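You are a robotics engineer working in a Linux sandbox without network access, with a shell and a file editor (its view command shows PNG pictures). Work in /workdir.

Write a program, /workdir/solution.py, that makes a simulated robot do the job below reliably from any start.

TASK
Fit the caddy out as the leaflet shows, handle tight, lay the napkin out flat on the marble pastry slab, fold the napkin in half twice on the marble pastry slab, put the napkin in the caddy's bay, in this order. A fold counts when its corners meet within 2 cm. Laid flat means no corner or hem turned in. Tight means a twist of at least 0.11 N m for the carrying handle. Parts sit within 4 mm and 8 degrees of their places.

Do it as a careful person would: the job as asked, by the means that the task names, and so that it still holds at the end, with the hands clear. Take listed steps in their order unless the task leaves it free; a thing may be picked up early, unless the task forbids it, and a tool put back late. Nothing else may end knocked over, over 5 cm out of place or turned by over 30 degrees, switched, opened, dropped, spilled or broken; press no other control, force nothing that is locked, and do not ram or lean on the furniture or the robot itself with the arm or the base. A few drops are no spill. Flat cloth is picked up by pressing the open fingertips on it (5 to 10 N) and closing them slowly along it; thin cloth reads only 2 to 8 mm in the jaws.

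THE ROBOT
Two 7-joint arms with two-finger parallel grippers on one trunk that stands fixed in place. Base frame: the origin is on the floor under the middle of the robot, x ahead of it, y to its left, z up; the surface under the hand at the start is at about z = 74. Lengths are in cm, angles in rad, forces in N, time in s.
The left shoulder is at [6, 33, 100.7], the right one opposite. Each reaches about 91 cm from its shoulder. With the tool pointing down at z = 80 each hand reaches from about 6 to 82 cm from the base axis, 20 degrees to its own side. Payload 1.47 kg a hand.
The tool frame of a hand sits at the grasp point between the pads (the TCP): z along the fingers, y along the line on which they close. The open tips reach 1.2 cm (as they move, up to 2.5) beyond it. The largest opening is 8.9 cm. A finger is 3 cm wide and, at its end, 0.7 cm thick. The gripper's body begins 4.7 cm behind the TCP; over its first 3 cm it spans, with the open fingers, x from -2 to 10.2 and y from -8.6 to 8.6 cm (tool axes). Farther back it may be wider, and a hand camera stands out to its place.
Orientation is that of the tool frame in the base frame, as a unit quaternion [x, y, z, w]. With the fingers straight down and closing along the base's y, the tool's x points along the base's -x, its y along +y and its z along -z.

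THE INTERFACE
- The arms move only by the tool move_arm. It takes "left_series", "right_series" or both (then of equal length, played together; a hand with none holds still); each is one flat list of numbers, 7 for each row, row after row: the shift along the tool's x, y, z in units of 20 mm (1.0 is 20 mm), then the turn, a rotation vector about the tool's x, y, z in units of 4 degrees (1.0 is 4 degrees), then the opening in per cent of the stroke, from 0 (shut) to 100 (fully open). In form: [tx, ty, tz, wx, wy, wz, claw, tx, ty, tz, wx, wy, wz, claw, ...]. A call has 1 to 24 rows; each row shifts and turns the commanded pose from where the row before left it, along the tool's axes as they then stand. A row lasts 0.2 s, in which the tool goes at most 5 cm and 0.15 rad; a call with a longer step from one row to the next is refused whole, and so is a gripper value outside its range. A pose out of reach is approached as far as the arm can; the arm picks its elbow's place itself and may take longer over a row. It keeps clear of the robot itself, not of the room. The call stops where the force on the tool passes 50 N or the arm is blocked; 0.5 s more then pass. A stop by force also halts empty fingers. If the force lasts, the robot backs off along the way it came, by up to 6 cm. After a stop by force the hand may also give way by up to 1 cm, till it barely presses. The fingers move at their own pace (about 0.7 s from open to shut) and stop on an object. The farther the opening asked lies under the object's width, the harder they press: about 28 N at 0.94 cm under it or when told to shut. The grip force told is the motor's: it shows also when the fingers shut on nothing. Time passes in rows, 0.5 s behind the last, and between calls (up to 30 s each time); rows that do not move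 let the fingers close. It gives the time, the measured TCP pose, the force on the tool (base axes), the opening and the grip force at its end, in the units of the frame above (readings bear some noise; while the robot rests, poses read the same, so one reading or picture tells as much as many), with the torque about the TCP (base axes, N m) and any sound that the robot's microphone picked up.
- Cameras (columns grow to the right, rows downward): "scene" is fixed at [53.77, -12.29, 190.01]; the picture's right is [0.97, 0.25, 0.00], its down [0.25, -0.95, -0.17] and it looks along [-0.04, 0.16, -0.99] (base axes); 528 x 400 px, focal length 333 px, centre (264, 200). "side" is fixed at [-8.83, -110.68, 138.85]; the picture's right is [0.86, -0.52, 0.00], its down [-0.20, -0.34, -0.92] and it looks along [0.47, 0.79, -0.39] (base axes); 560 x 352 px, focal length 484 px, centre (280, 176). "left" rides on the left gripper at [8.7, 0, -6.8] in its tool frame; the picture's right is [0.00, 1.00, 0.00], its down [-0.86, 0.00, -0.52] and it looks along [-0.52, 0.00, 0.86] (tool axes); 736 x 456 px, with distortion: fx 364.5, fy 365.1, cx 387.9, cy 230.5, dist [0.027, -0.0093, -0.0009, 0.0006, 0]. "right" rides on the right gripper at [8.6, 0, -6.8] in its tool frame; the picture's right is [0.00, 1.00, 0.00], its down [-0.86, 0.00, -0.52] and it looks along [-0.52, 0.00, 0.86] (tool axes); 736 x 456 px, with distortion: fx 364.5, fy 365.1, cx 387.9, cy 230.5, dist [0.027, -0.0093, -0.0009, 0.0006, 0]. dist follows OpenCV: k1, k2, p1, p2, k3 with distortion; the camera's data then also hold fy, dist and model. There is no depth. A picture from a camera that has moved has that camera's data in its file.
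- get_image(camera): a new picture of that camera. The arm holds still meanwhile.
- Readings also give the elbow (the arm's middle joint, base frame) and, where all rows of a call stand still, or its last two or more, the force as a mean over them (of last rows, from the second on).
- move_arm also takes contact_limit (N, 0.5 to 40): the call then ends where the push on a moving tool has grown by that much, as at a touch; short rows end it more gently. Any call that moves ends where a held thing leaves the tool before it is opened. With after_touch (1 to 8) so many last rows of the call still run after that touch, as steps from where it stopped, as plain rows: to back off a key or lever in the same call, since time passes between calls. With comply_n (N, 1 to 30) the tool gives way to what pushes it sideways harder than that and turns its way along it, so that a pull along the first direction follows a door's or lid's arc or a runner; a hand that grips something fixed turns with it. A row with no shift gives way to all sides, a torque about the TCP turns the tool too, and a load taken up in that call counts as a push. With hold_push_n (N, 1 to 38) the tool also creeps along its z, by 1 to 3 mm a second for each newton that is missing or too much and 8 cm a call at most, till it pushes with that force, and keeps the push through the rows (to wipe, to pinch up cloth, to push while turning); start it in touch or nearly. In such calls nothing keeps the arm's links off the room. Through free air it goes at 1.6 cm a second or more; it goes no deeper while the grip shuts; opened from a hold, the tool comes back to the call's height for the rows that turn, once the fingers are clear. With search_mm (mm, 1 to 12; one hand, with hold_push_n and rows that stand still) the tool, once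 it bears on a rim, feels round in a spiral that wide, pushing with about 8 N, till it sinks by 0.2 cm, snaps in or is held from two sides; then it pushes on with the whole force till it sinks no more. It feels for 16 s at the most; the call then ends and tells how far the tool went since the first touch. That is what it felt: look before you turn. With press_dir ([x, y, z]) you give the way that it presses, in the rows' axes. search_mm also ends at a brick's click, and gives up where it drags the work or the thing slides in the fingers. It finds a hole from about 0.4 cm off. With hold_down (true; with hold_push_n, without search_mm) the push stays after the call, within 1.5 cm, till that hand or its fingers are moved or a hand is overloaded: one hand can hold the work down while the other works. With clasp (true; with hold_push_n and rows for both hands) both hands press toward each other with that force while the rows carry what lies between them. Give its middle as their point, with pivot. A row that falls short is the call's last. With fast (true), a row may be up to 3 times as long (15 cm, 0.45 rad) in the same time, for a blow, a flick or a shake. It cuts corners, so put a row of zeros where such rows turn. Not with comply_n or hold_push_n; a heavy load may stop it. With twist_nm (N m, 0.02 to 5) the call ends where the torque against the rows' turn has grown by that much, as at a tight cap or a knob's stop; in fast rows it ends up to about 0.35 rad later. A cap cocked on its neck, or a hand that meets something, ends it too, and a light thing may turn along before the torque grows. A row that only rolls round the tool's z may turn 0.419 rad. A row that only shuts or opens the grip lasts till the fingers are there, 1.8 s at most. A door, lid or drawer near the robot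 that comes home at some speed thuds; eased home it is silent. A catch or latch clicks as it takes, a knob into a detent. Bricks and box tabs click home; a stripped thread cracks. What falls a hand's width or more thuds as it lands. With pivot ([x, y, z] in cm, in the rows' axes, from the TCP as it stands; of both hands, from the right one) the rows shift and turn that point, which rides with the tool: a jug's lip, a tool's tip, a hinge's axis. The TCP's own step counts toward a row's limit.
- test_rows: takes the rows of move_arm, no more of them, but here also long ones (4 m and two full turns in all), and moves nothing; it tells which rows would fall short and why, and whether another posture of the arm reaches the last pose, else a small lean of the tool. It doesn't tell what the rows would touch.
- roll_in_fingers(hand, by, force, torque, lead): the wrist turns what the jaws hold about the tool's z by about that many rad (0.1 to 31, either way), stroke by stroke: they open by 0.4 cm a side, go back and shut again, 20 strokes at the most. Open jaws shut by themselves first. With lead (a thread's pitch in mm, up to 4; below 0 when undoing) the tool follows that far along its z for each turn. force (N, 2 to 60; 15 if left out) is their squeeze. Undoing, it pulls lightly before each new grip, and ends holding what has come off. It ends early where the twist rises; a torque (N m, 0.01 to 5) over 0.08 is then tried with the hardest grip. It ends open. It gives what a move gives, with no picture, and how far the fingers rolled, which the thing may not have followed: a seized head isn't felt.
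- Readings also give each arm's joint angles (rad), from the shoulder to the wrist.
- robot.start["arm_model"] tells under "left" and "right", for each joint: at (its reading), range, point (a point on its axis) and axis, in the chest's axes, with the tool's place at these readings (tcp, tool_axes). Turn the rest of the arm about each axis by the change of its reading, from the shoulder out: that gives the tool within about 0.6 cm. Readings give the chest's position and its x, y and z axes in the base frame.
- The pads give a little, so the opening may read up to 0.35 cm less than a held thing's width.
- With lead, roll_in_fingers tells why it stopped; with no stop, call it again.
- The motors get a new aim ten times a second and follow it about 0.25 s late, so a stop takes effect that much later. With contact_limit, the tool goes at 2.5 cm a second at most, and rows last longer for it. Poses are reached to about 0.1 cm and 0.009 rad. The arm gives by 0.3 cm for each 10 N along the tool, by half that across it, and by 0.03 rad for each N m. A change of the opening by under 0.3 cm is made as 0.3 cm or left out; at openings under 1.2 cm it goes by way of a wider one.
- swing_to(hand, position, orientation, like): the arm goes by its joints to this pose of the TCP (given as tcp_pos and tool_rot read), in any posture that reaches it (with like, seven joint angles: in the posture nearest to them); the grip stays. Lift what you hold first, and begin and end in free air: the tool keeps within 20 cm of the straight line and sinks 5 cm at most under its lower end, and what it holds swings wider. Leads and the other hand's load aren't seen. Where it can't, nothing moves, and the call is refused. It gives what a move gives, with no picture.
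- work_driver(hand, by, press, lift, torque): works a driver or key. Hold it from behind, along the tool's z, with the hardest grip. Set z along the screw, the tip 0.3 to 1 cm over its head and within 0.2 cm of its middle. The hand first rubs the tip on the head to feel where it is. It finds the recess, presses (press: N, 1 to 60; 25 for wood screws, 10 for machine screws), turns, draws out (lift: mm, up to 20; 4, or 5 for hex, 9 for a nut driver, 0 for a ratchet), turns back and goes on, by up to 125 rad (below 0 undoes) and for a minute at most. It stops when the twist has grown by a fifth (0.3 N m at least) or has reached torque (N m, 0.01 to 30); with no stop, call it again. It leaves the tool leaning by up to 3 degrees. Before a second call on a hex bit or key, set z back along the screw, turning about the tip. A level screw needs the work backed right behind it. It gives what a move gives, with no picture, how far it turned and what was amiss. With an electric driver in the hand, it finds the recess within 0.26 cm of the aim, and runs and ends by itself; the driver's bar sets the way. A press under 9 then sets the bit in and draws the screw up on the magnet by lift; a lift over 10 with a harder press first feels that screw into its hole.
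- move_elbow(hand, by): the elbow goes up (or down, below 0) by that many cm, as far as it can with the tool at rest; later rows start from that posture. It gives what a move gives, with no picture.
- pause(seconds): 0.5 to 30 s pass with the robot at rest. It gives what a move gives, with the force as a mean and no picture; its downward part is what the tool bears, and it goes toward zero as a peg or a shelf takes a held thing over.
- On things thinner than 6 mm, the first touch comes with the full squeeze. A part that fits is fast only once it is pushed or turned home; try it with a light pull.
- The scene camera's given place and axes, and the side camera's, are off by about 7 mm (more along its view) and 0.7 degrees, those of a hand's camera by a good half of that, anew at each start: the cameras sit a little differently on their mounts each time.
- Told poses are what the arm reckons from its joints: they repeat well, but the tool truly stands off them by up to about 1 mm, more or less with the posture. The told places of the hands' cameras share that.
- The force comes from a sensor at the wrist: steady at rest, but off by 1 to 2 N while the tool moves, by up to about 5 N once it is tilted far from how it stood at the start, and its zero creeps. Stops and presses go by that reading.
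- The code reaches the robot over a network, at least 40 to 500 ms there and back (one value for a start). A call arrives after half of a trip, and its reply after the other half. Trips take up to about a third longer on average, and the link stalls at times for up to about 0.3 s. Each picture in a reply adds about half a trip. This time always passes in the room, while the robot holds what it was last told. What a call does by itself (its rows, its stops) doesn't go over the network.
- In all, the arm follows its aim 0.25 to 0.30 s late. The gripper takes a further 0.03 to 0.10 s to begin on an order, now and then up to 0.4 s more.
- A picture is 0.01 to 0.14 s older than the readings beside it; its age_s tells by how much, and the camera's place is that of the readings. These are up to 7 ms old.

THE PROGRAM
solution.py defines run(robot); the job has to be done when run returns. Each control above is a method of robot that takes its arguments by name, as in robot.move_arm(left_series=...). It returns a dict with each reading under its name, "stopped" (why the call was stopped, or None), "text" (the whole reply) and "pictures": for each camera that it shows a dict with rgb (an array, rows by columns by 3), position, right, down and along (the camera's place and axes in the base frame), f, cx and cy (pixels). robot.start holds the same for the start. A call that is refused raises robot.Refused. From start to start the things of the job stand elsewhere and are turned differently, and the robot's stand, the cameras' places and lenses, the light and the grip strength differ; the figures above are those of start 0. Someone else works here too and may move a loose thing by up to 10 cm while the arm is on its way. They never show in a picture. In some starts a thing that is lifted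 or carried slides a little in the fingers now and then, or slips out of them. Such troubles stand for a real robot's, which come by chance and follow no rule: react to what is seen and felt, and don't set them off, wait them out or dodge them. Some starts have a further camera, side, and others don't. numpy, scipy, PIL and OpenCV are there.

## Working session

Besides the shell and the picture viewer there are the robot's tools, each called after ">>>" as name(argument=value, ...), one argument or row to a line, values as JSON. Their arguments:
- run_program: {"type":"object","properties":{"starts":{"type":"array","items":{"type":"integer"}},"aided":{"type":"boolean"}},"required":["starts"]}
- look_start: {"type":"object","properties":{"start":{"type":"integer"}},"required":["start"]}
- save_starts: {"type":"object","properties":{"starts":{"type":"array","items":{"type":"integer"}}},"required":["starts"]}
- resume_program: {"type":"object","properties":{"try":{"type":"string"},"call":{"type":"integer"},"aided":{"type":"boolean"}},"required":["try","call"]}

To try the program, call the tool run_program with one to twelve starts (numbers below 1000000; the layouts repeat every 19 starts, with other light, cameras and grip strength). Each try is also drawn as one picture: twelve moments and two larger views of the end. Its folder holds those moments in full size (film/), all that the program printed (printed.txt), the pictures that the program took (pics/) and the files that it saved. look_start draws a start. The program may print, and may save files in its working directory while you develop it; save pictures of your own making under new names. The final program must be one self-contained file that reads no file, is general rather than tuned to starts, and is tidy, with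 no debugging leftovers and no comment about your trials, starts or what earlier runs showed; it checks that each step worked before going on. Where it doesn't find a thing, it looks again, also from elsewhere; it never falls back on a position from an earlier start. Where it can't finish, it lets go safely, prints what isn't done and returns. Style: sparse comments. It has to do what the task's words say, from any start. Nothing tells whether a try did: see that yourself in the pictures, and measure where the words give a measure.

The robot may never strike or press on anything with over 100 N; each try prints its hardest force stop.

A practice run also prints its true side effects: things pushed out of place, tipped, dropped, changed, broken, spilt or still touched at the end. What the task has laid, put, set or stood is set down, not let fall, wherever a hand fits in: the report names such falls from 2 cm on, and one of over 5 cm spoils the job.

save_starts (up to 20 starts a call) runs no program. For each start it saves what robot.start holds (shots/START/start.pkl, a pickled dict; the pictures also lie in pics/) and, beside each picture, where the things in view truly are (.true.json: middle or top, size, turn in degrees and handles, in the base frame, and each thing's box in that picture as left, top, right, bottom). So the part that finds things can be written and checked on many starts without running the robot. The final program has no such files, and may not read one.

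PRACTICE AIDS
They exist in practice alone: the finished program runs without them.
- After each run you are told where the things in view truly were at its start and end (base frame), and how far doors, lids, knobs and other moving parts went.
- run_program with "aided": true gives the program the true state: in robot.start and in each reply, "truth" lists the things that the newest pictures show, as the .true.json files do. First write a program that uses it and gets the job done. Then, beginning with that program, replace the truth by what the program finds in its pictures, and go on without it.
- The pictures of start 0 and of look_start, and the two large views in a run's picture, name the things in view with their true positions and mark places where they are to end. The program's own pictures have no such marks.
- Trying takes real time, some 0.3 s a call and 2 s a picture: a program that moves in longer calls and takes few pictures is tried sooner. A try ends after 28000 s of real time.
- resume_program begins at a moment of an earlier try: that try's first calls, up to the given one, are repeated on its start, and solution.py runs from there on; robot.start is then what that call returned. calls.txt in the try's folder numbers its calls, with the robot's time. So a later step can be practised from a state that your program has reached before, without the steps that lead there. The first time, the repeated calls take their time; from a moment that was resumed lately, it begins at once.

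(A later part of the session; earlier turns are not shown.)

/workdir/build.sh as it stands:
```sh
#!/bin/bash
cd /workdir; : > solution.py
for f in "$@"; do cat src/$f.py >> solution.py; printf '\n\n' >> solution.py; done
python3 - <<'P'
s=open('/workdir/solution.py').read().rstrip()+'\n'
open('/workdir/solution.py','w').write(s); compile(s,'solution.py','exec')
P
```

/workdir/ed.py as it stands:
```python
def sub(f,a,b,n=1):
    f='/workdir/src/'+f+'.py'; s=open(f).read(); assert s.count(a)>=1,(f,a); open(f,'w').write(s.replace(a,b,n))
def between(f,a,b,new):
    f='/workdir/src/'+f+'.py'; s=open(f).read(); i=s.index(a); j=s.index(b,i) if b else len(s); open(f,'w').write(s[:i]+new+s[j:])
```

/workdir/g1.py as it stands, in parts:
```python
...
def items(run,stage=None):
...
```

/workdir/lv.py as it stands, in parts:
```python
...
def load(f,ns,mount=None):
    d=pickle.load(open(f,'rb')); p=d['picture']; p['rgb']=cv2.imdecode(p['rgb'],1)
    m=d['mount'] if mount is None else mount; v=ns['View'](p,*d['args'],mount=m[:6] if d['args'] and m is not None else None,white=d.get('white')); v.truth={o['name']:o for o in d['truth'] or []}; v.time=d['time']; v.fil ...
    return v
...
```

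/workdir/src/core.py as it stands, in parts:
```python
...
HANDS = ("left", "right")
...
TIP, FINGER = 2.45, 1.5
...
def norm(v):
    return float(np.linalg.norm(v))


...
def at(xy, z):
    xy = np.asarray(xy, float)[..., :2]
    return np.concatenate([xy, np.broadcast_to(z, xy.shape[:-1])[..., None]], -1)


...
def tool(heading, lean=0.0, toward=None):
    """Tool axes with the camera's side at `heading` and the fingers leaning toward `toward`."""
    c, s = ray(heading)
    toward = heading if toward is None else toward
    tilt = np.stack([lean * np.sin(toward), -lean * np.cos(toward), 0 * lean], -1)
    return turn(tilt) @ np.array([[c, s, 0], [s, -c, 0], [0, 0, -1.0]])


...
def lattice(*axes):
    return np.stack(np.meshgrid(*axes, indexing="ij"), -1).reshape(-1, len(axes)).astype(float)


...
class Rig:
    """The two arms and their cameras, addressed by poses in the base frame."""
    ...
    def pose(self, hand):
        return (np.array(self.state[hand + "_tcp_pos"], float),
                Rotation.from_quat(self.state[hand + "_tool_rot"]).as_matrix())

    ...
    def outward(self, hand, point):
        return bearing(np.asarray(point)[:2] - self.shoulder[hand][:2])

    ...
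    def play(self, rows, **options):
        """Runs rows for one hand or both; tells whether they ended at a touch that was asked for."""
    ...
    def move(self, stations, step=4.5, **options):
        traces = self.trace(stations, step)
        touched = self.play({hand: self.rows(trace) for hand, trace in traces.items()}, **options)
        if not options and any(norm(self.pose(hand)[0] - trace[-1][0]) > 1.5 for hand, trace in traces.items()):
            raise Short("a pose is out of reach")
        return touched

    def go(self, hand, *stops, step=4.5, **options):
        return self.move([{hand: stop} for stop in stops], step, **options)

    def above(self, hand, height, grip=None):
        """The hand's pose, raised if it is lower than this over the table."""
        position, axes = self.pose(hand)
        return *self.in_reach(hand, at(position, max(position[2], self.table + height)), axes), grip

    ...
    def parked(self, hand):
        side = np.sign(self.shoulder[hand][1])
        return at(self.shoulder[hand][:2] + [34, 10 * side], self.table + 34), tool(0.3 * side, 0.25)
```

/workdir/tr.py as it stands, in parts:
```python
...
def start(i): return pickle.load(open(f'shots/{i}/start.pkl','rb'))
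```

View /tmp/a.png

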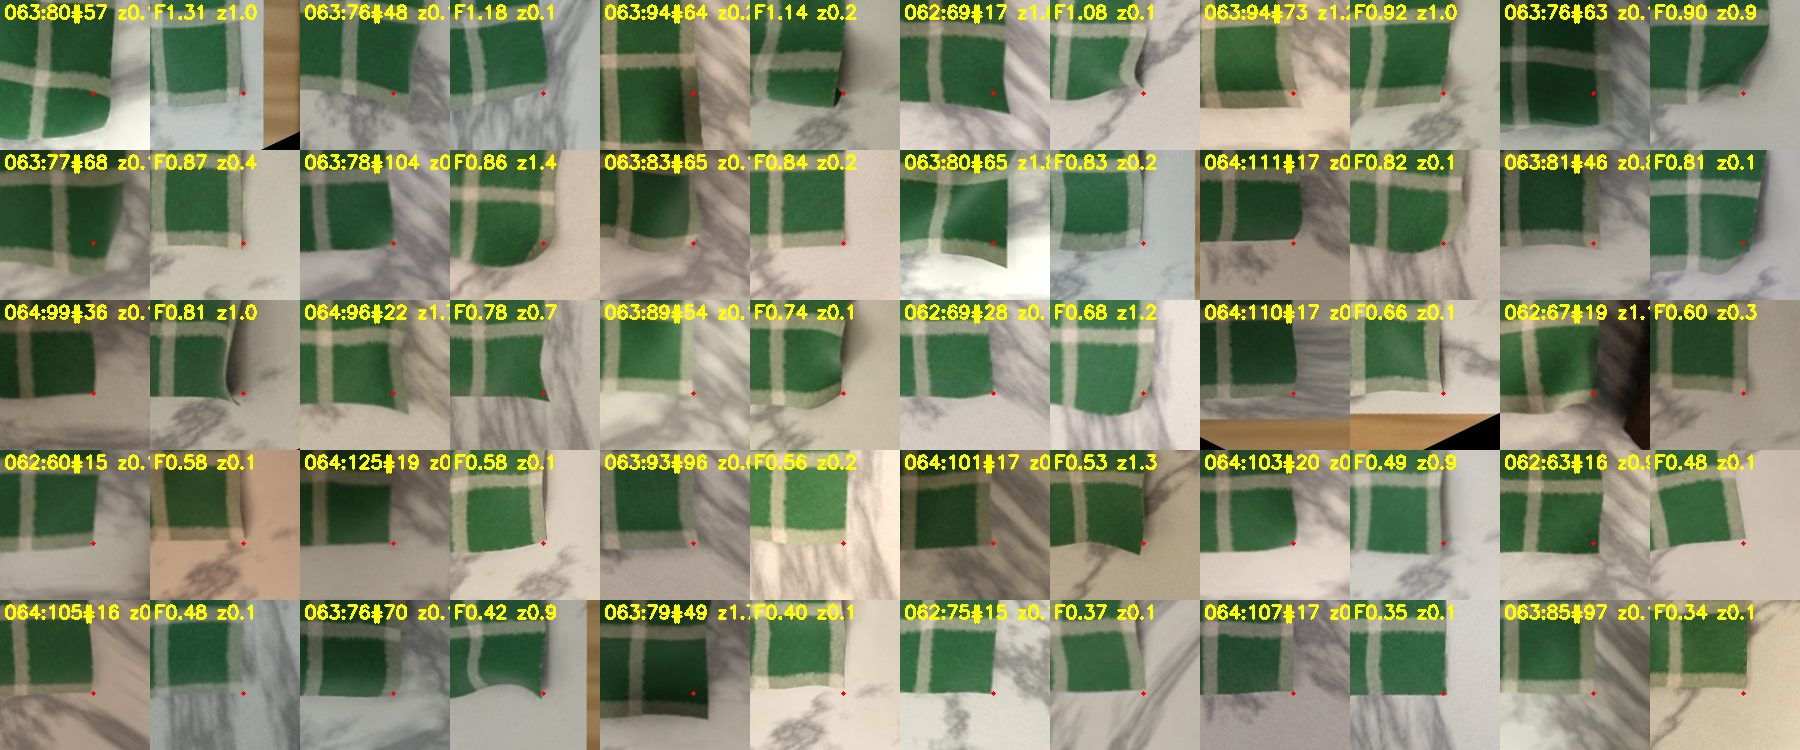

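```bash
cd /workdir; for f in runs/064_start*/log.txt; do grep " survey " $f | awk '{print $6}'; done | tr '\n' ' '; python - <<'E'
import pickle,glob
d=pickle.load(open(sorted(glob.glob('/workdir/runs/064_start99/view_010*'))[0],'rb'))
for o in d['truth']:
    if 'napkin' in o['name'] or 'slab' in o['name']: print(o)
E
cat > src/exp15.py <<'E'
def probe(rig, hand, xy, heading, tag, top=1.2):
    axes = tool(heading)
    rig.go(hand, (at(xy, rig.table + TIP + top + 1.0), axes, 0))
    t0 = rig.state['time_s']; out = []
    with suppress(Slipped):
        rig.go(hand, (at(xy, rig.table + TIP + 0.45), axes), step=1.0, contact_limit=4)
    for force in (4, 4, 9):
        with suppress(Slipped):
            rig.play({hand: [[0] * 7] * 7}, hold_push_n=force)
        z, f, fi = rig.pose(hand)[0][2] - TIP - 74, rig.force(hand)[2], rig.state[hand + '_ft_force'][2]
        out.append((round(z, 3), round(f, 2), round(fi, 2)))
    print('PROBE', tag, np.round(xy, 1).tolist(), out, round(rig.state['time_s'] - t0, 1), file=LOG, flush=True)
    with suppress(Slipped):
        rig.go(hand, (at(xy, rig.table + TIP + top + 1.0), axes))

def run(robot):
    try:
        rig = Rig(robot); hand = 'right'
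        T = {o['name']: o for o in robot.start['truth']}
        slab = next(o for n, o in T.items() if 'slab' in n); nap = T['napkin']
        c = np.array(slab['centre'][:2]); n = np.array(nap['centre'][:2])
        rig.move([{h: rig.above(h, 34) for h in HANDS}]); rig.go('left', rig.parked('left'))
        spots = [c + d for d in lattice((-14, -7, 0, 7, 12), (-16, -8, 0, 8))]
        bare = max(spots, key=lambda p: min(norm(p - n), 26) - 0.01 * norm(p - c))
        heading = rig.outward(hand, bare) + 0.7
        rig.go(hand, (at(bare, 74 + 12), tool(heading), 0))
        for d in ((0, 0), (3, 3), (0, 0), (-3, 3)): probe(rig, hand, bare + d, heading, 'bare')
        if norm(n - c) < 22:
            rig.go(hand, (at(bare, 74 + 14), tool(heading), 0), (at(n, 74 + 14), tool(heading), 0))
            for d in ((0, 0), (4, 4), (-4, 4), (-4, -4), (4, -4), (0, 0)): probe(rig, hand, n + d, heading, 'cloth', 5)
    except Exception:
        print(traceback.format_exc(), file=LOG, flush=True)
E
./build.sh core dbg exp15; python - <<'E'
import pickle,glob,numpy as np
for f in sorted(glob.glob('/workdir/shots/*/start.pkl'))[:0]: pass
import json
for s in range(19):
    fs=glob.glob(f'/workdir/shots/{s}/pics/*scene*.true.json') or glob.glob(f'/workdir/shots/{s}/*scene*.true.json')
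    if not fs: continue
    T=json.load(open(fs[0])); T=T if isinstance(T,list) else T.get('things',T)
    D={o['name']:o for o in T}; sl=[o for n,o in D.items() if 'slab' in n][0]
    print(s,np.round(sl['centre'][:2]),np.round(D['napkin']['centre'][:2]),D['napkin'].get('top_z'))
E
```

```text
74.01 74.01 74.01 74.02 74.02 74.02 74.05 74.04 74.03 74.0 74.04 74.01 {'name': 'napkin', 'centre': [68.9, -39.2, 75.9], 'corners': [[60.1, -36.6, 77.2], [60.4, -47.3, 74.1], [82.5, -45.1, 74.1], [77.2, -28.1, 75.5]], 'top_z': 80.8, 'own_corners': [[66.8, -46.8, 74.1], [61.4, -36.4, 74.1], [77.5, -31.9, 74.1], [82.5, -45.1, 74.1]], 'lies_open': 0.27}
{'name': 'marble pastry slab', 'top': [54.5, -29.5, 74.0], 'size': [45.0, 47.0], 'yaw': 90.0}Traceback (most recent call last):
  File "<stdin>", line 9, in <module>
KeyError: 'centre'
```

```bash
cd /workdir; python - <<'E'
from ed import *
sub('exp15',"slab['centre']","slab['top']")
sub('exp15',"if norm(n - c) < 22:","if norm(n - rig.shoulder[hand][:2]) < 66:")
sub('exp15',"rig.go(hand, (at(bare, 74 + 14), tool(heading), 0), (at(n, 74 + 14), tool(heading), 0))","rig.go(hand, (at(bare, 74 + 24), tool(heading), 0), (at(n, 74 + 24), tool(heading), 0))")
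sub('exp15',"'cloth', 5)","'cloth', 6)")
sub('exp15',"((0, 0), (4, 4), (-4, 4), (-4, -4), (4, -4), (0, 0))","((0, 0), (4, 4), (-4, 4), (-4, -4), (4, -4))")
E
./build.sh core dbg exp15
```

```text
(no output)
```

>>> run_program(
  starts=[99,100,103,107,109,111],
  aided=true,
)

```text
start 99: the program ran to its end; ended at 112 s after 59 calls; force stops 0; side effects: none; picture: runs/065_start99/film.png
truly, at the start (base frame, cm): table caddy middle [51.3, 6.4, 75.9], turned 1.0 degrees; salt shaker middle [36.4, 23.4, 78.3], turned 92.0 degrees; pepper shaker middle [34.2, 33.6, 78.3], turned 35.0 degrees; toothpick holder middle [48.7, 25.4, 78.1], turned 178.0 degrees; mustard pot middle [46.4, 34.8, 77.1], turned -83.0 degrees; mustard pot lid middle [59.8, 28.1, 76.3], turned 64.0 degrees; carrying handle middle [58.9, 36.1, 81.1], turned -83.0 degrees; napkin middle [68.9, -39.2, 75.9], its own corners [[66.8, -46.8, 74.1], [61.4, -36.4, 74.1], [77.5, -31.9, 74.1], [82.5, -45.1, 74.1]], 27% lying open; marble pastry slab top [54.5, -29.5, 74.0], turned 90.0 degrees; caddy's bay top [51.4, 3.5, 75.6], turned 1.0 degrees; small maple board middle [50.7, 17.7, 74.5], turned -83.0 degrees; handle block middle [58.9, 36.1, 75.8], turned -83.0 degrees
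truly, at the end (base frame, cm): table caddy middle [51.3, 6.4, 75.9], turned 1.0 degrees; salt shaker middle [36.4, 23.4, 78.3], turned 92.0 degrees; pepper shaker middle [34.2, 33.6, 78.3], turned 35.0 degrees; toothpick holder middle [48.7, 25.4, 78.1], turned 178.0 degrees; mustard pot middle [46.4, 34.8, 77.1], turned -83.0 degrees; mustard pot lid middle [59.8, 28.1, 76.3], turned 64.0 degrees; carrying handle middle [58.9, 36.1, 81.1], turned -83.0 degrees; napkin middle [68.8, -39.6, 75.1], its own corners [[66.1, -49.5, 74.1], [61.3, -36.6, 74.1], [78.2, -31.6, 74.1], [83.0, -46.1, 74.1]], 32% lying open; marble pastry slab top [54.5, -29.5, 74.0], turned 90.0 degrees; caddy's bay top [51.4, 3.5, 75.6], turned 1.0 degrees; handle block middle [58.9, 36.1, 75.8], turned -83.0 degrees; small maple board middle [50.7, 17.7, 74.5], turned -83.0 degrees

start 100: the program ran to its end; ended at 51 s after 28 calls; force stops 0; side effects: none; picture: runs/065_start100/film.png
truly, at the start (base frame, cm): table caddy middle [55.6, 19.9, 75.9], turned -91.0 degrees; salt shaker middle [42.5, 36.0, 78.3], turned -90.0 degrees; pepper shaker middle [45.7, 41.5, 78.3], turned 80.0 degrees; toothpick holder middle [50.0, 36.0, 78.1], turned -90.0 degrees; mustard pot middle [57.2, 44.9, 77.1], turned -37.0 degrees; mustard pot lid middle [58.0, 36.5, 76.3], turned -90.0 degrees; carrying handle middle [64.0, 42.7, 81.1], turned -90.0 degrees; napkin middle [74.3, -15.8, 75.9], its own corners [[73.8, -24.7, 74.1], [66.3, -15.7, 74.1], [81.8, -6.1, 74.1], [89.2, -18.3, 74.1]], 30% lying open; marble pastry slab top [59.5, -19.5, 74.0], turned 90.0 degrees; caddy's bay top [52.7, 20.0, 75.6], turned -91.0 degrees; small maple board middle [53.5, 25.5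, 74.5], turned -90.0 degrees
truly, at the end (base frame, cm): table caddy middle [55.6, 19.9, 75.9], turned -91.0 degrees; salt shaker middle [42.5, 36.0, 78.3], turned -90.0 degrees; pepper shaker middle [45.7, 41.5, 78.3], turned 80.0 degrees; toothpick holder middle [50.0, 36.0, 78.1], turned -90.0 degrees; mustard pot middle [57.2, 44.9, 77.1], turned -37.0 degrees; mustard pot lid middle [58.0, 36.5, 76.3], turned -90.0 degrees; carrying handle middle [64.0, 42.7, 81.1], turned -90.0 degrees; napkin middle [74.3, -15.8, 75.9], its own corners [[73.8, -24.7, 74.1], [66.3, -15.7, 74.1], [81.8, -6.1, 74.1], [89.2, -18.3, 74.1]], 30% lying open; marble pastry slab top [59.5, -19.5, 74.0], turned 90.0 degrees; caddy's bay top [52.7, 20.0, 75.6], turned -91.0 degrees; small maple board middle [53.5, 25.5, 74.5], turned -90.0 degrees; handle block middle [64.0, 42.7, 75.8], turned -90.0 degrees

start 103: the program ran to its end; ended at 47 s after 28 calls; force stops 0; side effects: none; picture: runs/065_start103/film.png
truly, at the start (base frame, cm): table caddy middle [48.4, 14.5, 75.9], turned -90.0 degrees; salt shaker middle [34.9, 33.4, 78.3], turned 70.0 degrees; pepper shaker middle [35.2, 39.0, 78.3], turned -15.0 degrees; toothpick holder middle [44.8, 32.5, 78.1], turned -90.0 degrees; mustard pot middle [49.6, 41.0, 77.1], turned 70.0 degrees; mustard pot lid middle [52.8, 33.1, 76.3], turned -90.0 degrees; carrying handle middle [58.8, 39.3, 81.1], turned -90.0 degrees; napkin middle [73.9, -25.0, 75.8], its own corners [[74.3, -32.3, 74.1], [66.1, -25.9, 74.2], [80.7, -14.0, 74.1], [88.1, -28.7, 74.1]], 31% lying open; marble pastry slab top [54.5, -24.5, 74.0], turned 90.0 degrees; caddy's bay top [45.5, 14.5, 75.6], turned -90.0 degrees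; small maple board middle [48.4, 22.0, 74.5], turned -90.0 degrees; handle block middle [58.8, 39.3, 75.8], turned -90.0 degrees
truly, at the end (base frame, cm): table caddy middle [48.4, 14.5, 75.9], turned -90.0 degrees; salt shaker middle [34.9, 33.4, 78.3], turned 70.0 degrees; pepper shaker middle [35.2, 39.0, 78.3], turned -15.0 degrees; toothpick holder middle [44.8, 32.5, 78.1], turned -90.0 degrees; mustard pot middle [49.6, 41.0, 77.1], turned 70.0 degrees; mustard pot lid middle [52.8, 33.1, 76.3], turned -90.0 degrees; carrying handle middle [58.8, 39.3, 81.1], turned -90.0 degrees; napkin middle [73.9, -25.0, 75.8], its own corners [[74.3, -32.3, 74.1], [66.1, -25.9, 74.2], [80.7, -14.0, 74.1], [88.1, -28.7, 74.1]], 31% lying open; marble pastry slab top [54.5, -24.5, 74.0], turned 90.0 degrees; caddy's bay top [45.5, 14.5, 75.6], turned -90.0 degrees; handle block middle [58.8, 39.3, 75.8], turned -90.0 degrees; small maple board middle [48.4, 22.0, 74.5], turned -90.0 degrees

start 107: the program ran to its end; ended at 118 s after 58 calls; force stops 0; side effects: none; picture: runs/065_start107/film.png
truly, at the start (base frame, cm): table caddy middle [40.6, 22.9, 75.9], turned -80.0 degrees; salt shaker middle [41.0, 47.6, 78.3], turned 129.0 degrees; pepper shaker middle [24.9, 47.6, 78.3], turned -71.0 degrees; toothpick holder middle [35.7, 40.3, 78.1], turned 139.0 degrees; mustard pot middle [34.4, 47.2, 77.1], turned -80.0 degrees; mustard pot lid middle [41.9, 41.9, 76.3], turned -80.0 degrees; carrying handle middle [46.8, 49.0, 81.1], turned -80.0 degrees; napkin middle [61.8, -22.0, 75.9], its own corners [[59.6, -29.9, 74.1], [53.8, -21.3, 74.1], [71.2, -15.5, 74.1], [76.1, -23.8, 74.1]], 26% lying open; marble pastry slab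 top [44.5, -14.5, 74.0], turned 90.0 degrees; caddy's bay top [37.7, 22.4, 75.6], turned -80.0 degrees; handle block middle [46.8, 49.0, 75.8], turned -80.0 degrees; small maple board middle [39.3, 30.3, 74.5], turned -80.0 degrees; caddy leaflet middle [74.6, 29.6, 87.3], turned -76.0 degrees
truly, at the end (base frame, cm): table caddy middle [40.6, 22.9, 75.9], turned -80.0 degrees; salt shaker middle [41.0, 47.6, 78.3], turned 129.0 degrees; pepper shaker middle [24.9, 47.6, 78.3], turned -71.0 degrees; toothpick holder middle [35.7, 40.3, 78.1], turned 139.0 degrees; mustard pot middle [34.4, 47.2, 77.1], turned -80.0 degrees; mustard pot lid middle [41.9, 41.9, 76.3], turned -80.0 degrees; carrying handle middle [46.8, 49.0, 81.1], turned -80.0 degrees; napkin middle [61.7, -21.9, 75.1], its own corners [[58.7, -30.8, 74.1], [53.7, -22.9, 74.1], [71.7, -15.1, 74.1], [76.3, -24.0, 74.1]], 29% lying open; marble pastry slab top [44.5, -14.5, 74.0], turned 90.0 degrees; caddy's bay top [37.7, 22.4, 75.6], turned -80.0 degrees; handle block middle [46.8, 49.0, 75.8], turned -80.0 degrees; small maple board middle [39.3, 30.3, 74.5], turned -80.0 degrees; caddy leaflet middle [74.6, 29.6, 87.3], turned -76.0 degrees

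start 109: the program ran to its end; ended at 108 s after 59 calls; force stops 0; side effects: none; picture: runs/065_start109/film.png
truly, at the start (base frame, cm): table caddy middle [38.6, 19.2, 75.9], turned 13.0 degrees; salt shaker middle [38.2, 49.7, 78.3], turned 101.0 degrees; pepper shaker middle [24.3, 47.6, 78.3], turned 57.0 degrees; toothpick holder middle [50.0, 40.3, 78.1], turned 29.0 degrees; mustard pot middle [31.2, 48.4, 77.1], turned -142.0 degrees; mustard pot lid middle [43.0, 41.5, 76.3], turned -90.0 degrees; carrying handle middle [49.0, 47.7, 81.1], turned -90.0 degrees; napkin middle [55.6, -21.2, 76.0], its own corners [[53.0, -27.9, 74.1], [48.3, -19.3, 74.1], [66.0, -17.5, 74.1], [64.4, -31.9, 74.1]], 28% lying open; marble pastry slab top [44.5, -14.5, 74.0], turned 90.0 degrees; caddy's bay top [39.3, 16.4, 75.6], turned 13.0 degrees; small maple board middle [38.5, 30.5, 74.5], turned -90.0 degrees; caddy leaflet middle [67.1, 25.3, 87.3], turned -92.0 degrees; handle block middle [49.0, 47.7, 75.8], turned -90.0 degrees
truly, at the end (base frame, cm): table caddy middle [38.6, 19.2, 75.9], turned 13.0 degrees; salt shaker middle [38.2, 49.7, 78.3], turned 101.0 degrees; pepper shaker middle [24.3, 47.6, 78.3], turned 57.0 degrees; toothpick holder middle [50.0, 40.3, 78.1], turned 29.0 degrees; mustard pot middle [31.2, 48.4, 77.1], turned -142.0 degrees; mustard pot lid middle [43.0, 41.5, 76.3], turned -90.0 degrees; carrying handle middle [49.0, 47.7, 81.1], turned -90.0 degrees; napkin middle [55.5, -21.3, 75.1], its own corners [[51.3, -30.7, 74.1], [47.9, -21.4, 74.1], [66.3, -17.4, 74.1], [64.8, -32.1, 74.1]], 31% lying open; marble pastry slab top [44.5, -14.5, 74.0], turned 90.0 degrees; caddy's bay top [39.3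, 16.4, 75.6], turned 13.0 degrees; handle block middle [49.0, 47.7, 75.8], turned -90.0 degrees; small maple board middle [38.5, 30.5, 74.5], turned -90.0 degrees; caddy leaflet middle [67.1, 25.3, 87.3], turned -92.0 degrees

start 111: the program ran to its end; ended at 113 s after 59 calls; force stops 0; side effects: none; picture: runs/065_start111/film.png
truly, at the start (base frame, cm): table caddy middle [40.4, 9.4, 75.9], turned -81.0 degrees; salt shaker middle [40.2, 35.6, 78.3], turned -103.0 degrees; pepper shaker middle [24.0, 28.4, 78.3], turned -59.0 degrees; toothpick holder middle [34.1, 26.6, 78.1], turned -81.0 degrees; mustard pot middle [32.1, 35.7, 77.1], turned 132.0 degrees; mustard pot lid middle [40.1, 28.1, 76.3], turned 27.0 degrees; carrying handle middle [46.9, 35.5, 81.1], turned -81.0 degrees; napkin middle [60.4, -38.0, 75.9], its own corners [[58.6, -47.1, 74.1], [52.5, -35.7, 74.1], [67.3, -26.0, 74.1], [75.4, -39.7, 74.1]], 29% lying open; marble pastry slab top [44.5, -29.5, 74.0], turned 90.0 degrees; caddy's bay top [37.5, 9.0, 75.6], turned -81.0 degrees; small maple board middle [39.2, 16.8, 74.5], turned -81.0 degrees; handle block middle [46.9, 35.5, 75.8], turned -81.0 degrees; caddy leaflet middle [72.5, 6.1, 87.3], turned -94.0 degrees
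truly, at the end (base frame, cm): table caddy middle [40.4, 9.4, 75.9], turned -81.0 degrees; salt shaker middle [40.2, 35.6, 78.3], turned -103.0 degrees; pepper shaker middle [24.0, 28.4, 78.3], turned -59.0 degrees; toothpick holder middle [34.1, 26.6, 78.1], turned -81.0 degrees; mustard pot middle [32.1, 35.7, 77.1], turned 132.0 degrees; mustard pot lid middle [40.1, 28.1, 76.3], turned 27.0 degrees; carrying handle middle [46.9, 35.5, 81.1], turned -81.0 degrees; napkin middle [60.4, -38.3, 75.0], its own corners [[58.0, -49.0, 74.1], [52.8, -35.4, 74.1], [67.3, -25.4, 74.1], [76.4, -39.5, 74.1]], 35% lying open; marble pastry slab top [44.5, -29.5, 74.0], turned 90.0 degrees; caddy's bay top [37.5, 9.0, 75.6], turned -81.0 degrees; handle block middle [46.9, 35.5, 75.8], turned -81.0 degrees; small maple board middle [39.2, 16.8, 74.5], turned -81.0 degrees
```

```bash
cd /workdir; for f in runs/065_start*/log.txt; do echo $f; cat $f | cut -c1-200; done
```

```text
runs/065_start100/log.txt
PROBE bare [45.5, -19.5] [(np.float64(-0.03), np.float64(2.72), 2.6), (np.float64(-0.03), np.float64(3.86), 2.9), (np.float64(-0.04), np.float64(8.94), 9.9)] 7.7
PROBE bare [48.5, -16.5] [(np.float64(-0.01), np.float64(2.89), 4.8), (np.float64(-0.01), np.float64(4.07), 5.0), (np.float64(-0.02), np.float64(8.77), 9.3)] 8.5
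PROBE bare [45.5, -19.5] [(np.float64(-0.03), np.float64(3.16), 5.2), (np.float64(-0.03), np.float64(4.31), 5.5), (np.float64(-0.04), np.float64(8.91), 10.0)] 7.7
PROBE bare [42.5, -16.5] [(np.float64(-0.01), np.float64(2.69), 2.9), (np.float64(-0.01), np.float64(4.24), 5.2), (np.float64(-0.02), np.float64(8.97), 10.4)] 7.9
runs/065_start103/log.txt
PROBE bare [47.5, -24.5] [(np.float64(-0.04), np.float64(2.52), 3.3), (np.float64(-0.04), np.float64(3.98), 3.4), (np.float64(-0.04), np.float64(8.94), 8.8)] 7.4
PROBE bare [50.5, -21.5] [(np.float64(-0.04), np.float64(2.92), 4.9), (np.float64(-0.04), np.float64(4.25), 5.5), (np.float64(-0.05), np.float64(9.01), 10.3)] 7.4
PROBE bare [47.5, -24.5] [(np.float64(-0.03), np.float64(2.55), 3.5), (np.float64(-0.03), np.float64(4.2), 6.1), (np.float64(-0.03), np.float64(8.73), 8.8)] 7.4
PROBE bare [44.5, -21.5] [(np.float64(-0.05), np.float64(2.66), 3.6), (np.float64(-0.05), np.float64(3.99), 3.2), (np.float64(-0.05), np.float64(9.06), 9.0)] 7.4
runs/065_start107/log.txt
PROBE bare [37.5, -6.5] [(np.float64(0.0), np.float64(2.69), 3.2), (np.float64(0.0), np.float64(3.95), 3.2), (np.float64(-0.01), np.float64(9.03), 10.2)] 8.1
PROBE bare [40.5, -3.5] [(np.float64(-0.04), np.float64(2.93), 4.6), (np.float64(-0.04), np.float64(3.69), 2.8), (np.float64(-0.04), np.float64(9.0), 9.3)] 8.0
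PROBE bare [37.5, -6.5] [(np.float64(-0.01), np.float64(2.54), 2.9), (np.float64(-0.01), np.float64(4.3), 5.5), (np.float64(-0.01), np.float64(8.66), 7.8)] 8.1
PROBE bare [34.5, -3.5] [(np.float64(-0.03), np.float64(2.66), 3.4), (np.float64(-0.03), np.float64(3.93), 3.1), (np.float64(-0.04), np.float64(9.14), 10.6)] 8.0
PROBE cloth [61.8, -22.0] [(np.float64(0.11), np.float64(2.81), 3.0), (np.float64(0.1), np.float64(3.82), 3.8), (np.float64(0.08), np.float64(8.37), 8.6)] 10.8
PROBE cloth [65.8, -18.0] [(np.float64(0.29), np.float64(2.4), 1.7), (np.float64(0.17), np.float64(3.21), 3.5), (np.float64(0.15), np.float64(8.37), 9.1)] 10.0
PROBE cloth [57.8, -18.0] [(np.float64(0.22), np.float64(2.93), 4.0), (np.float64(0.22), np.float64(3.99), 3.6), (np.float64(0.19), np.float64(8.05), 8.9)] 9.9
PROBE cloth [57.8, -26.0] [(np.float64(0.52), np.float64(3.47), 4.3), (np.float64(0.52), np.float64(4.25), 4.2), (np.float64(0.49), np.float64(7.9), 8.9)] 10.4
PROBE cloth [65.8, -26.0] [(np.float64(0.11), np.float64(3.12), 4.7), (np.float64(0.11), np.float64(3.71), 4.1), (np.float64(0.11), np.float64(8.21), 8.7)] 9.9
runs/065_start109/log.txt
PROBE bare [30.5, -14.5] [(np.float64(-0.03), np.float64(2.72), 3.6), (np.float64(-0.03), np.float64(3.75), 3.7), (np.float64(-0.03), np.float64(8.55), 6.8)] 7.3
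PROBE bare [33.5, -11.5] [(np.float64(-0.01), np.float64(2.77), 3.3), (np.float64(-0.01), np.float64(4.5), 6.0), (np.float64(-0.01), np.float64(8.63), 9.0)] 7.3
PROBE bare [30.5, -14.5] [(np.float64(-0.01), np.float64(2.72), 3.6), (np.float64(-0.01), np.float64(3.71), 3.8), (np.float64(-0.02), np.float64(9.22), 10.5)] 7.3
PROBE bare [27.5, -11.5] [(np.float64(0.0), np.float64(2.73), 3.6), (np.float64(0.0), np.float64(3.95), 3.8), (np.float64(0.0), np.float64(9.06), 9.6)] 7.3
PROBE cloth [55.6, -21.2] [(np.float64(0.17), np.float64(2.83), 3.5), (np.float64(0.17), np.float64(3.55), 3.6), (np.float64(0.15), np.float64(8.63), 9.2)] 9.3
PROBE cloth [59.6, -17.2] [(np.float64(0.15), np.float64(3.12), 4.9), (np.float64(0.16), np.float64(3.71), 3.1), (np.float64(0.15), np.float64(8.26), 8.1)] 9.4
PROBE cloth [51.6, -17.2] [(np.float64(0.38), np.float64(3.28), 4.3), (np.float64(0.38), np.float64(4.02), 4.2), (np.float64(0.35), np.float64(8.18), 8.1)] 9.2
PROBE cloth [51.6, -25.2] [(np.float64(0.3), np.float64(3.12), 4.4), (np.float64(0.3), np.float64(4.04), 4.2), (np.float64(0.27), np.float64(8.0), 7.9)] 9.2
PROBE cloth [59.6, -25.2] [(np.float64(0.16), np.float64(3.07), 4.2), (np.float64(0.16), np.float64(4.08), 4.1), (np.float64(0.15), np.float64(8.33), 9.0)] 9.2
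runs/065_start111/log.txt
PROBE bare [37.5, -21.5] [(np.float64(0.0), np.float64(2.97), 4.3), (np.float64(0.0), np.float64(4.16), 4.2), (np.float64(-0.01), np.float64(9.15), 11.0)] 7.5
PROBE bare [40.5, -18.5] [(np.float64(0.01), np.float64(2.96), 3.1), (np.float64(0.01), np.float64(3.75), 3.3), (np.float64(0.01), np.float64(8.88), 9.1)] 7.5
PROBE bare [37.5, -21.5] [(np.float64(0.01), np.float64(2.95), 3.9), (np.float64(0.01), np.float64(3.98), 3.9), (np.float64(0.0), np.float64(9.05), 10.1)] 7.5
PROBE bare [34.5, -18.5] [(np.float64(-0.01), np.float64(3.05), 4.2), (np.float64(-0.01), np.float64(4.1), 4.1), (np.float64(-0.01), np.float64(9.06), 10.7)] 7.4
PROBE cloth [60.4, -38.0] [(np.float64(0.1), np.float64(2.52), 4.4), (np.float64(0.1), np.float64(4.16), 4.2), (np.float64(0.1), np.float64(8.23), 7.8)] 9.4
PROBE cloth [64.4, -34.0] [(np.float64(0.18), np.float64(3.12), 3.5), (np.float64(0.18), np.float64(3.76), 3.3), (np.float64(0.18), np.float64(8.14), 8.0)] 9.4
PROBE cloth [56.4, -34.0] [(np.float64(-0.01), np.float64(2.67), 4.8), (np.float64(-0.01), np.float64(4.15), 4.9), (np.float64(-0.01), np.float64(8.76), 9.4)] 9.6
PROBE cloth [56.4, -42.0] [(np.float64(0.5), np.float64(3.52), 3.5), (np.float64(0.47), np.float64(4.11), 4.1), (np.float64(0.28), np.float64(7.41), 8.4)] 9.3
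PROBE cloth [64.4, -42.0] [(np.float64(0.12), np.float64(2.43), 3.5), (np.float64(0.12), np.float64(3.78), 3.4), (np.float64(0.13), np.float64(8.42), 10.0)] 10.2
runs/065_start99/log.txt
PROBE bare [47.5, -21.5] [(np.float64(-0.02), np.float64(2.73), 3.0), (np.float64(-0.02), np.float64(3.92), 2.9), (np.float64(-0.02), np.float64(8.61), 8.5)] 7.7
PROBE bare [50.5, -18.5] [(np.float64(-0.01), np.float64(2.6), 2.9), (np.float64(-0.01), np.float64(3.89), 3.1), (np.float64(-0.01), np.float64(8.58), 7.7)] 7.4
PROBE bare [47.5, -21.5] [(np.float64(-0.01), np.float64(2.68), 3.4), (np.float64(-0.01), np.float64(3.91), 3.3), (np.float64(-0.01), np.float64(8.92), 9.1)] 7.4
PROBE bare [44.5, -18.5] [(np.float64(-0.03), np.float64(2.88), 3.8), (np.float64(-0.03), np.float64(3.92), 3.6), (np.float64(-0.03), np.float64(8.97), 9.6)] 7.5
PROBE cloth [68.9, -39.2] [(np.float64(0.15), np.float64(2.32), 3.6), (np.float64(0.14), np.float64(3.98), 4.0), (np.float64(0.16), np.float64(7.87), 7.9)] 10.1
PROBE cloth [72.9, -35.2] [(np.float64(0.18), np.float64(2.78), 4.1), (np.float64(0.18), np.float64(4.05), 4.2), (np.float64(0.17), np.float64(7.96), 8.4)] 9.3
PROBE cloth [64.9, -35.2] [(np.float64(0.27), np.float64(2.97), 3.5), (np.float64(0.27), np.float64(3.87), 3.6), (np.float64(0.23), np.float64(8.18), 8.3)] 10.1
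PROBE cloth [64.9, -43.2] [(np.float64(0.33), np.float64(2.58), 3.6), (np.float64(0.32), np.float64(3.72), 3.5), (np.float64(0.3), np.float64(8.12), 8.2)] 9.3
PROBE cloth [72.9, -43.2] [(np.float64(0.18), np.float64(3.2), 4.0), (np.float64(0.18), np.float64(4.06), 4.0), (np.float64(0.18), np.float64(8.21), 9.4)] 9.3
```

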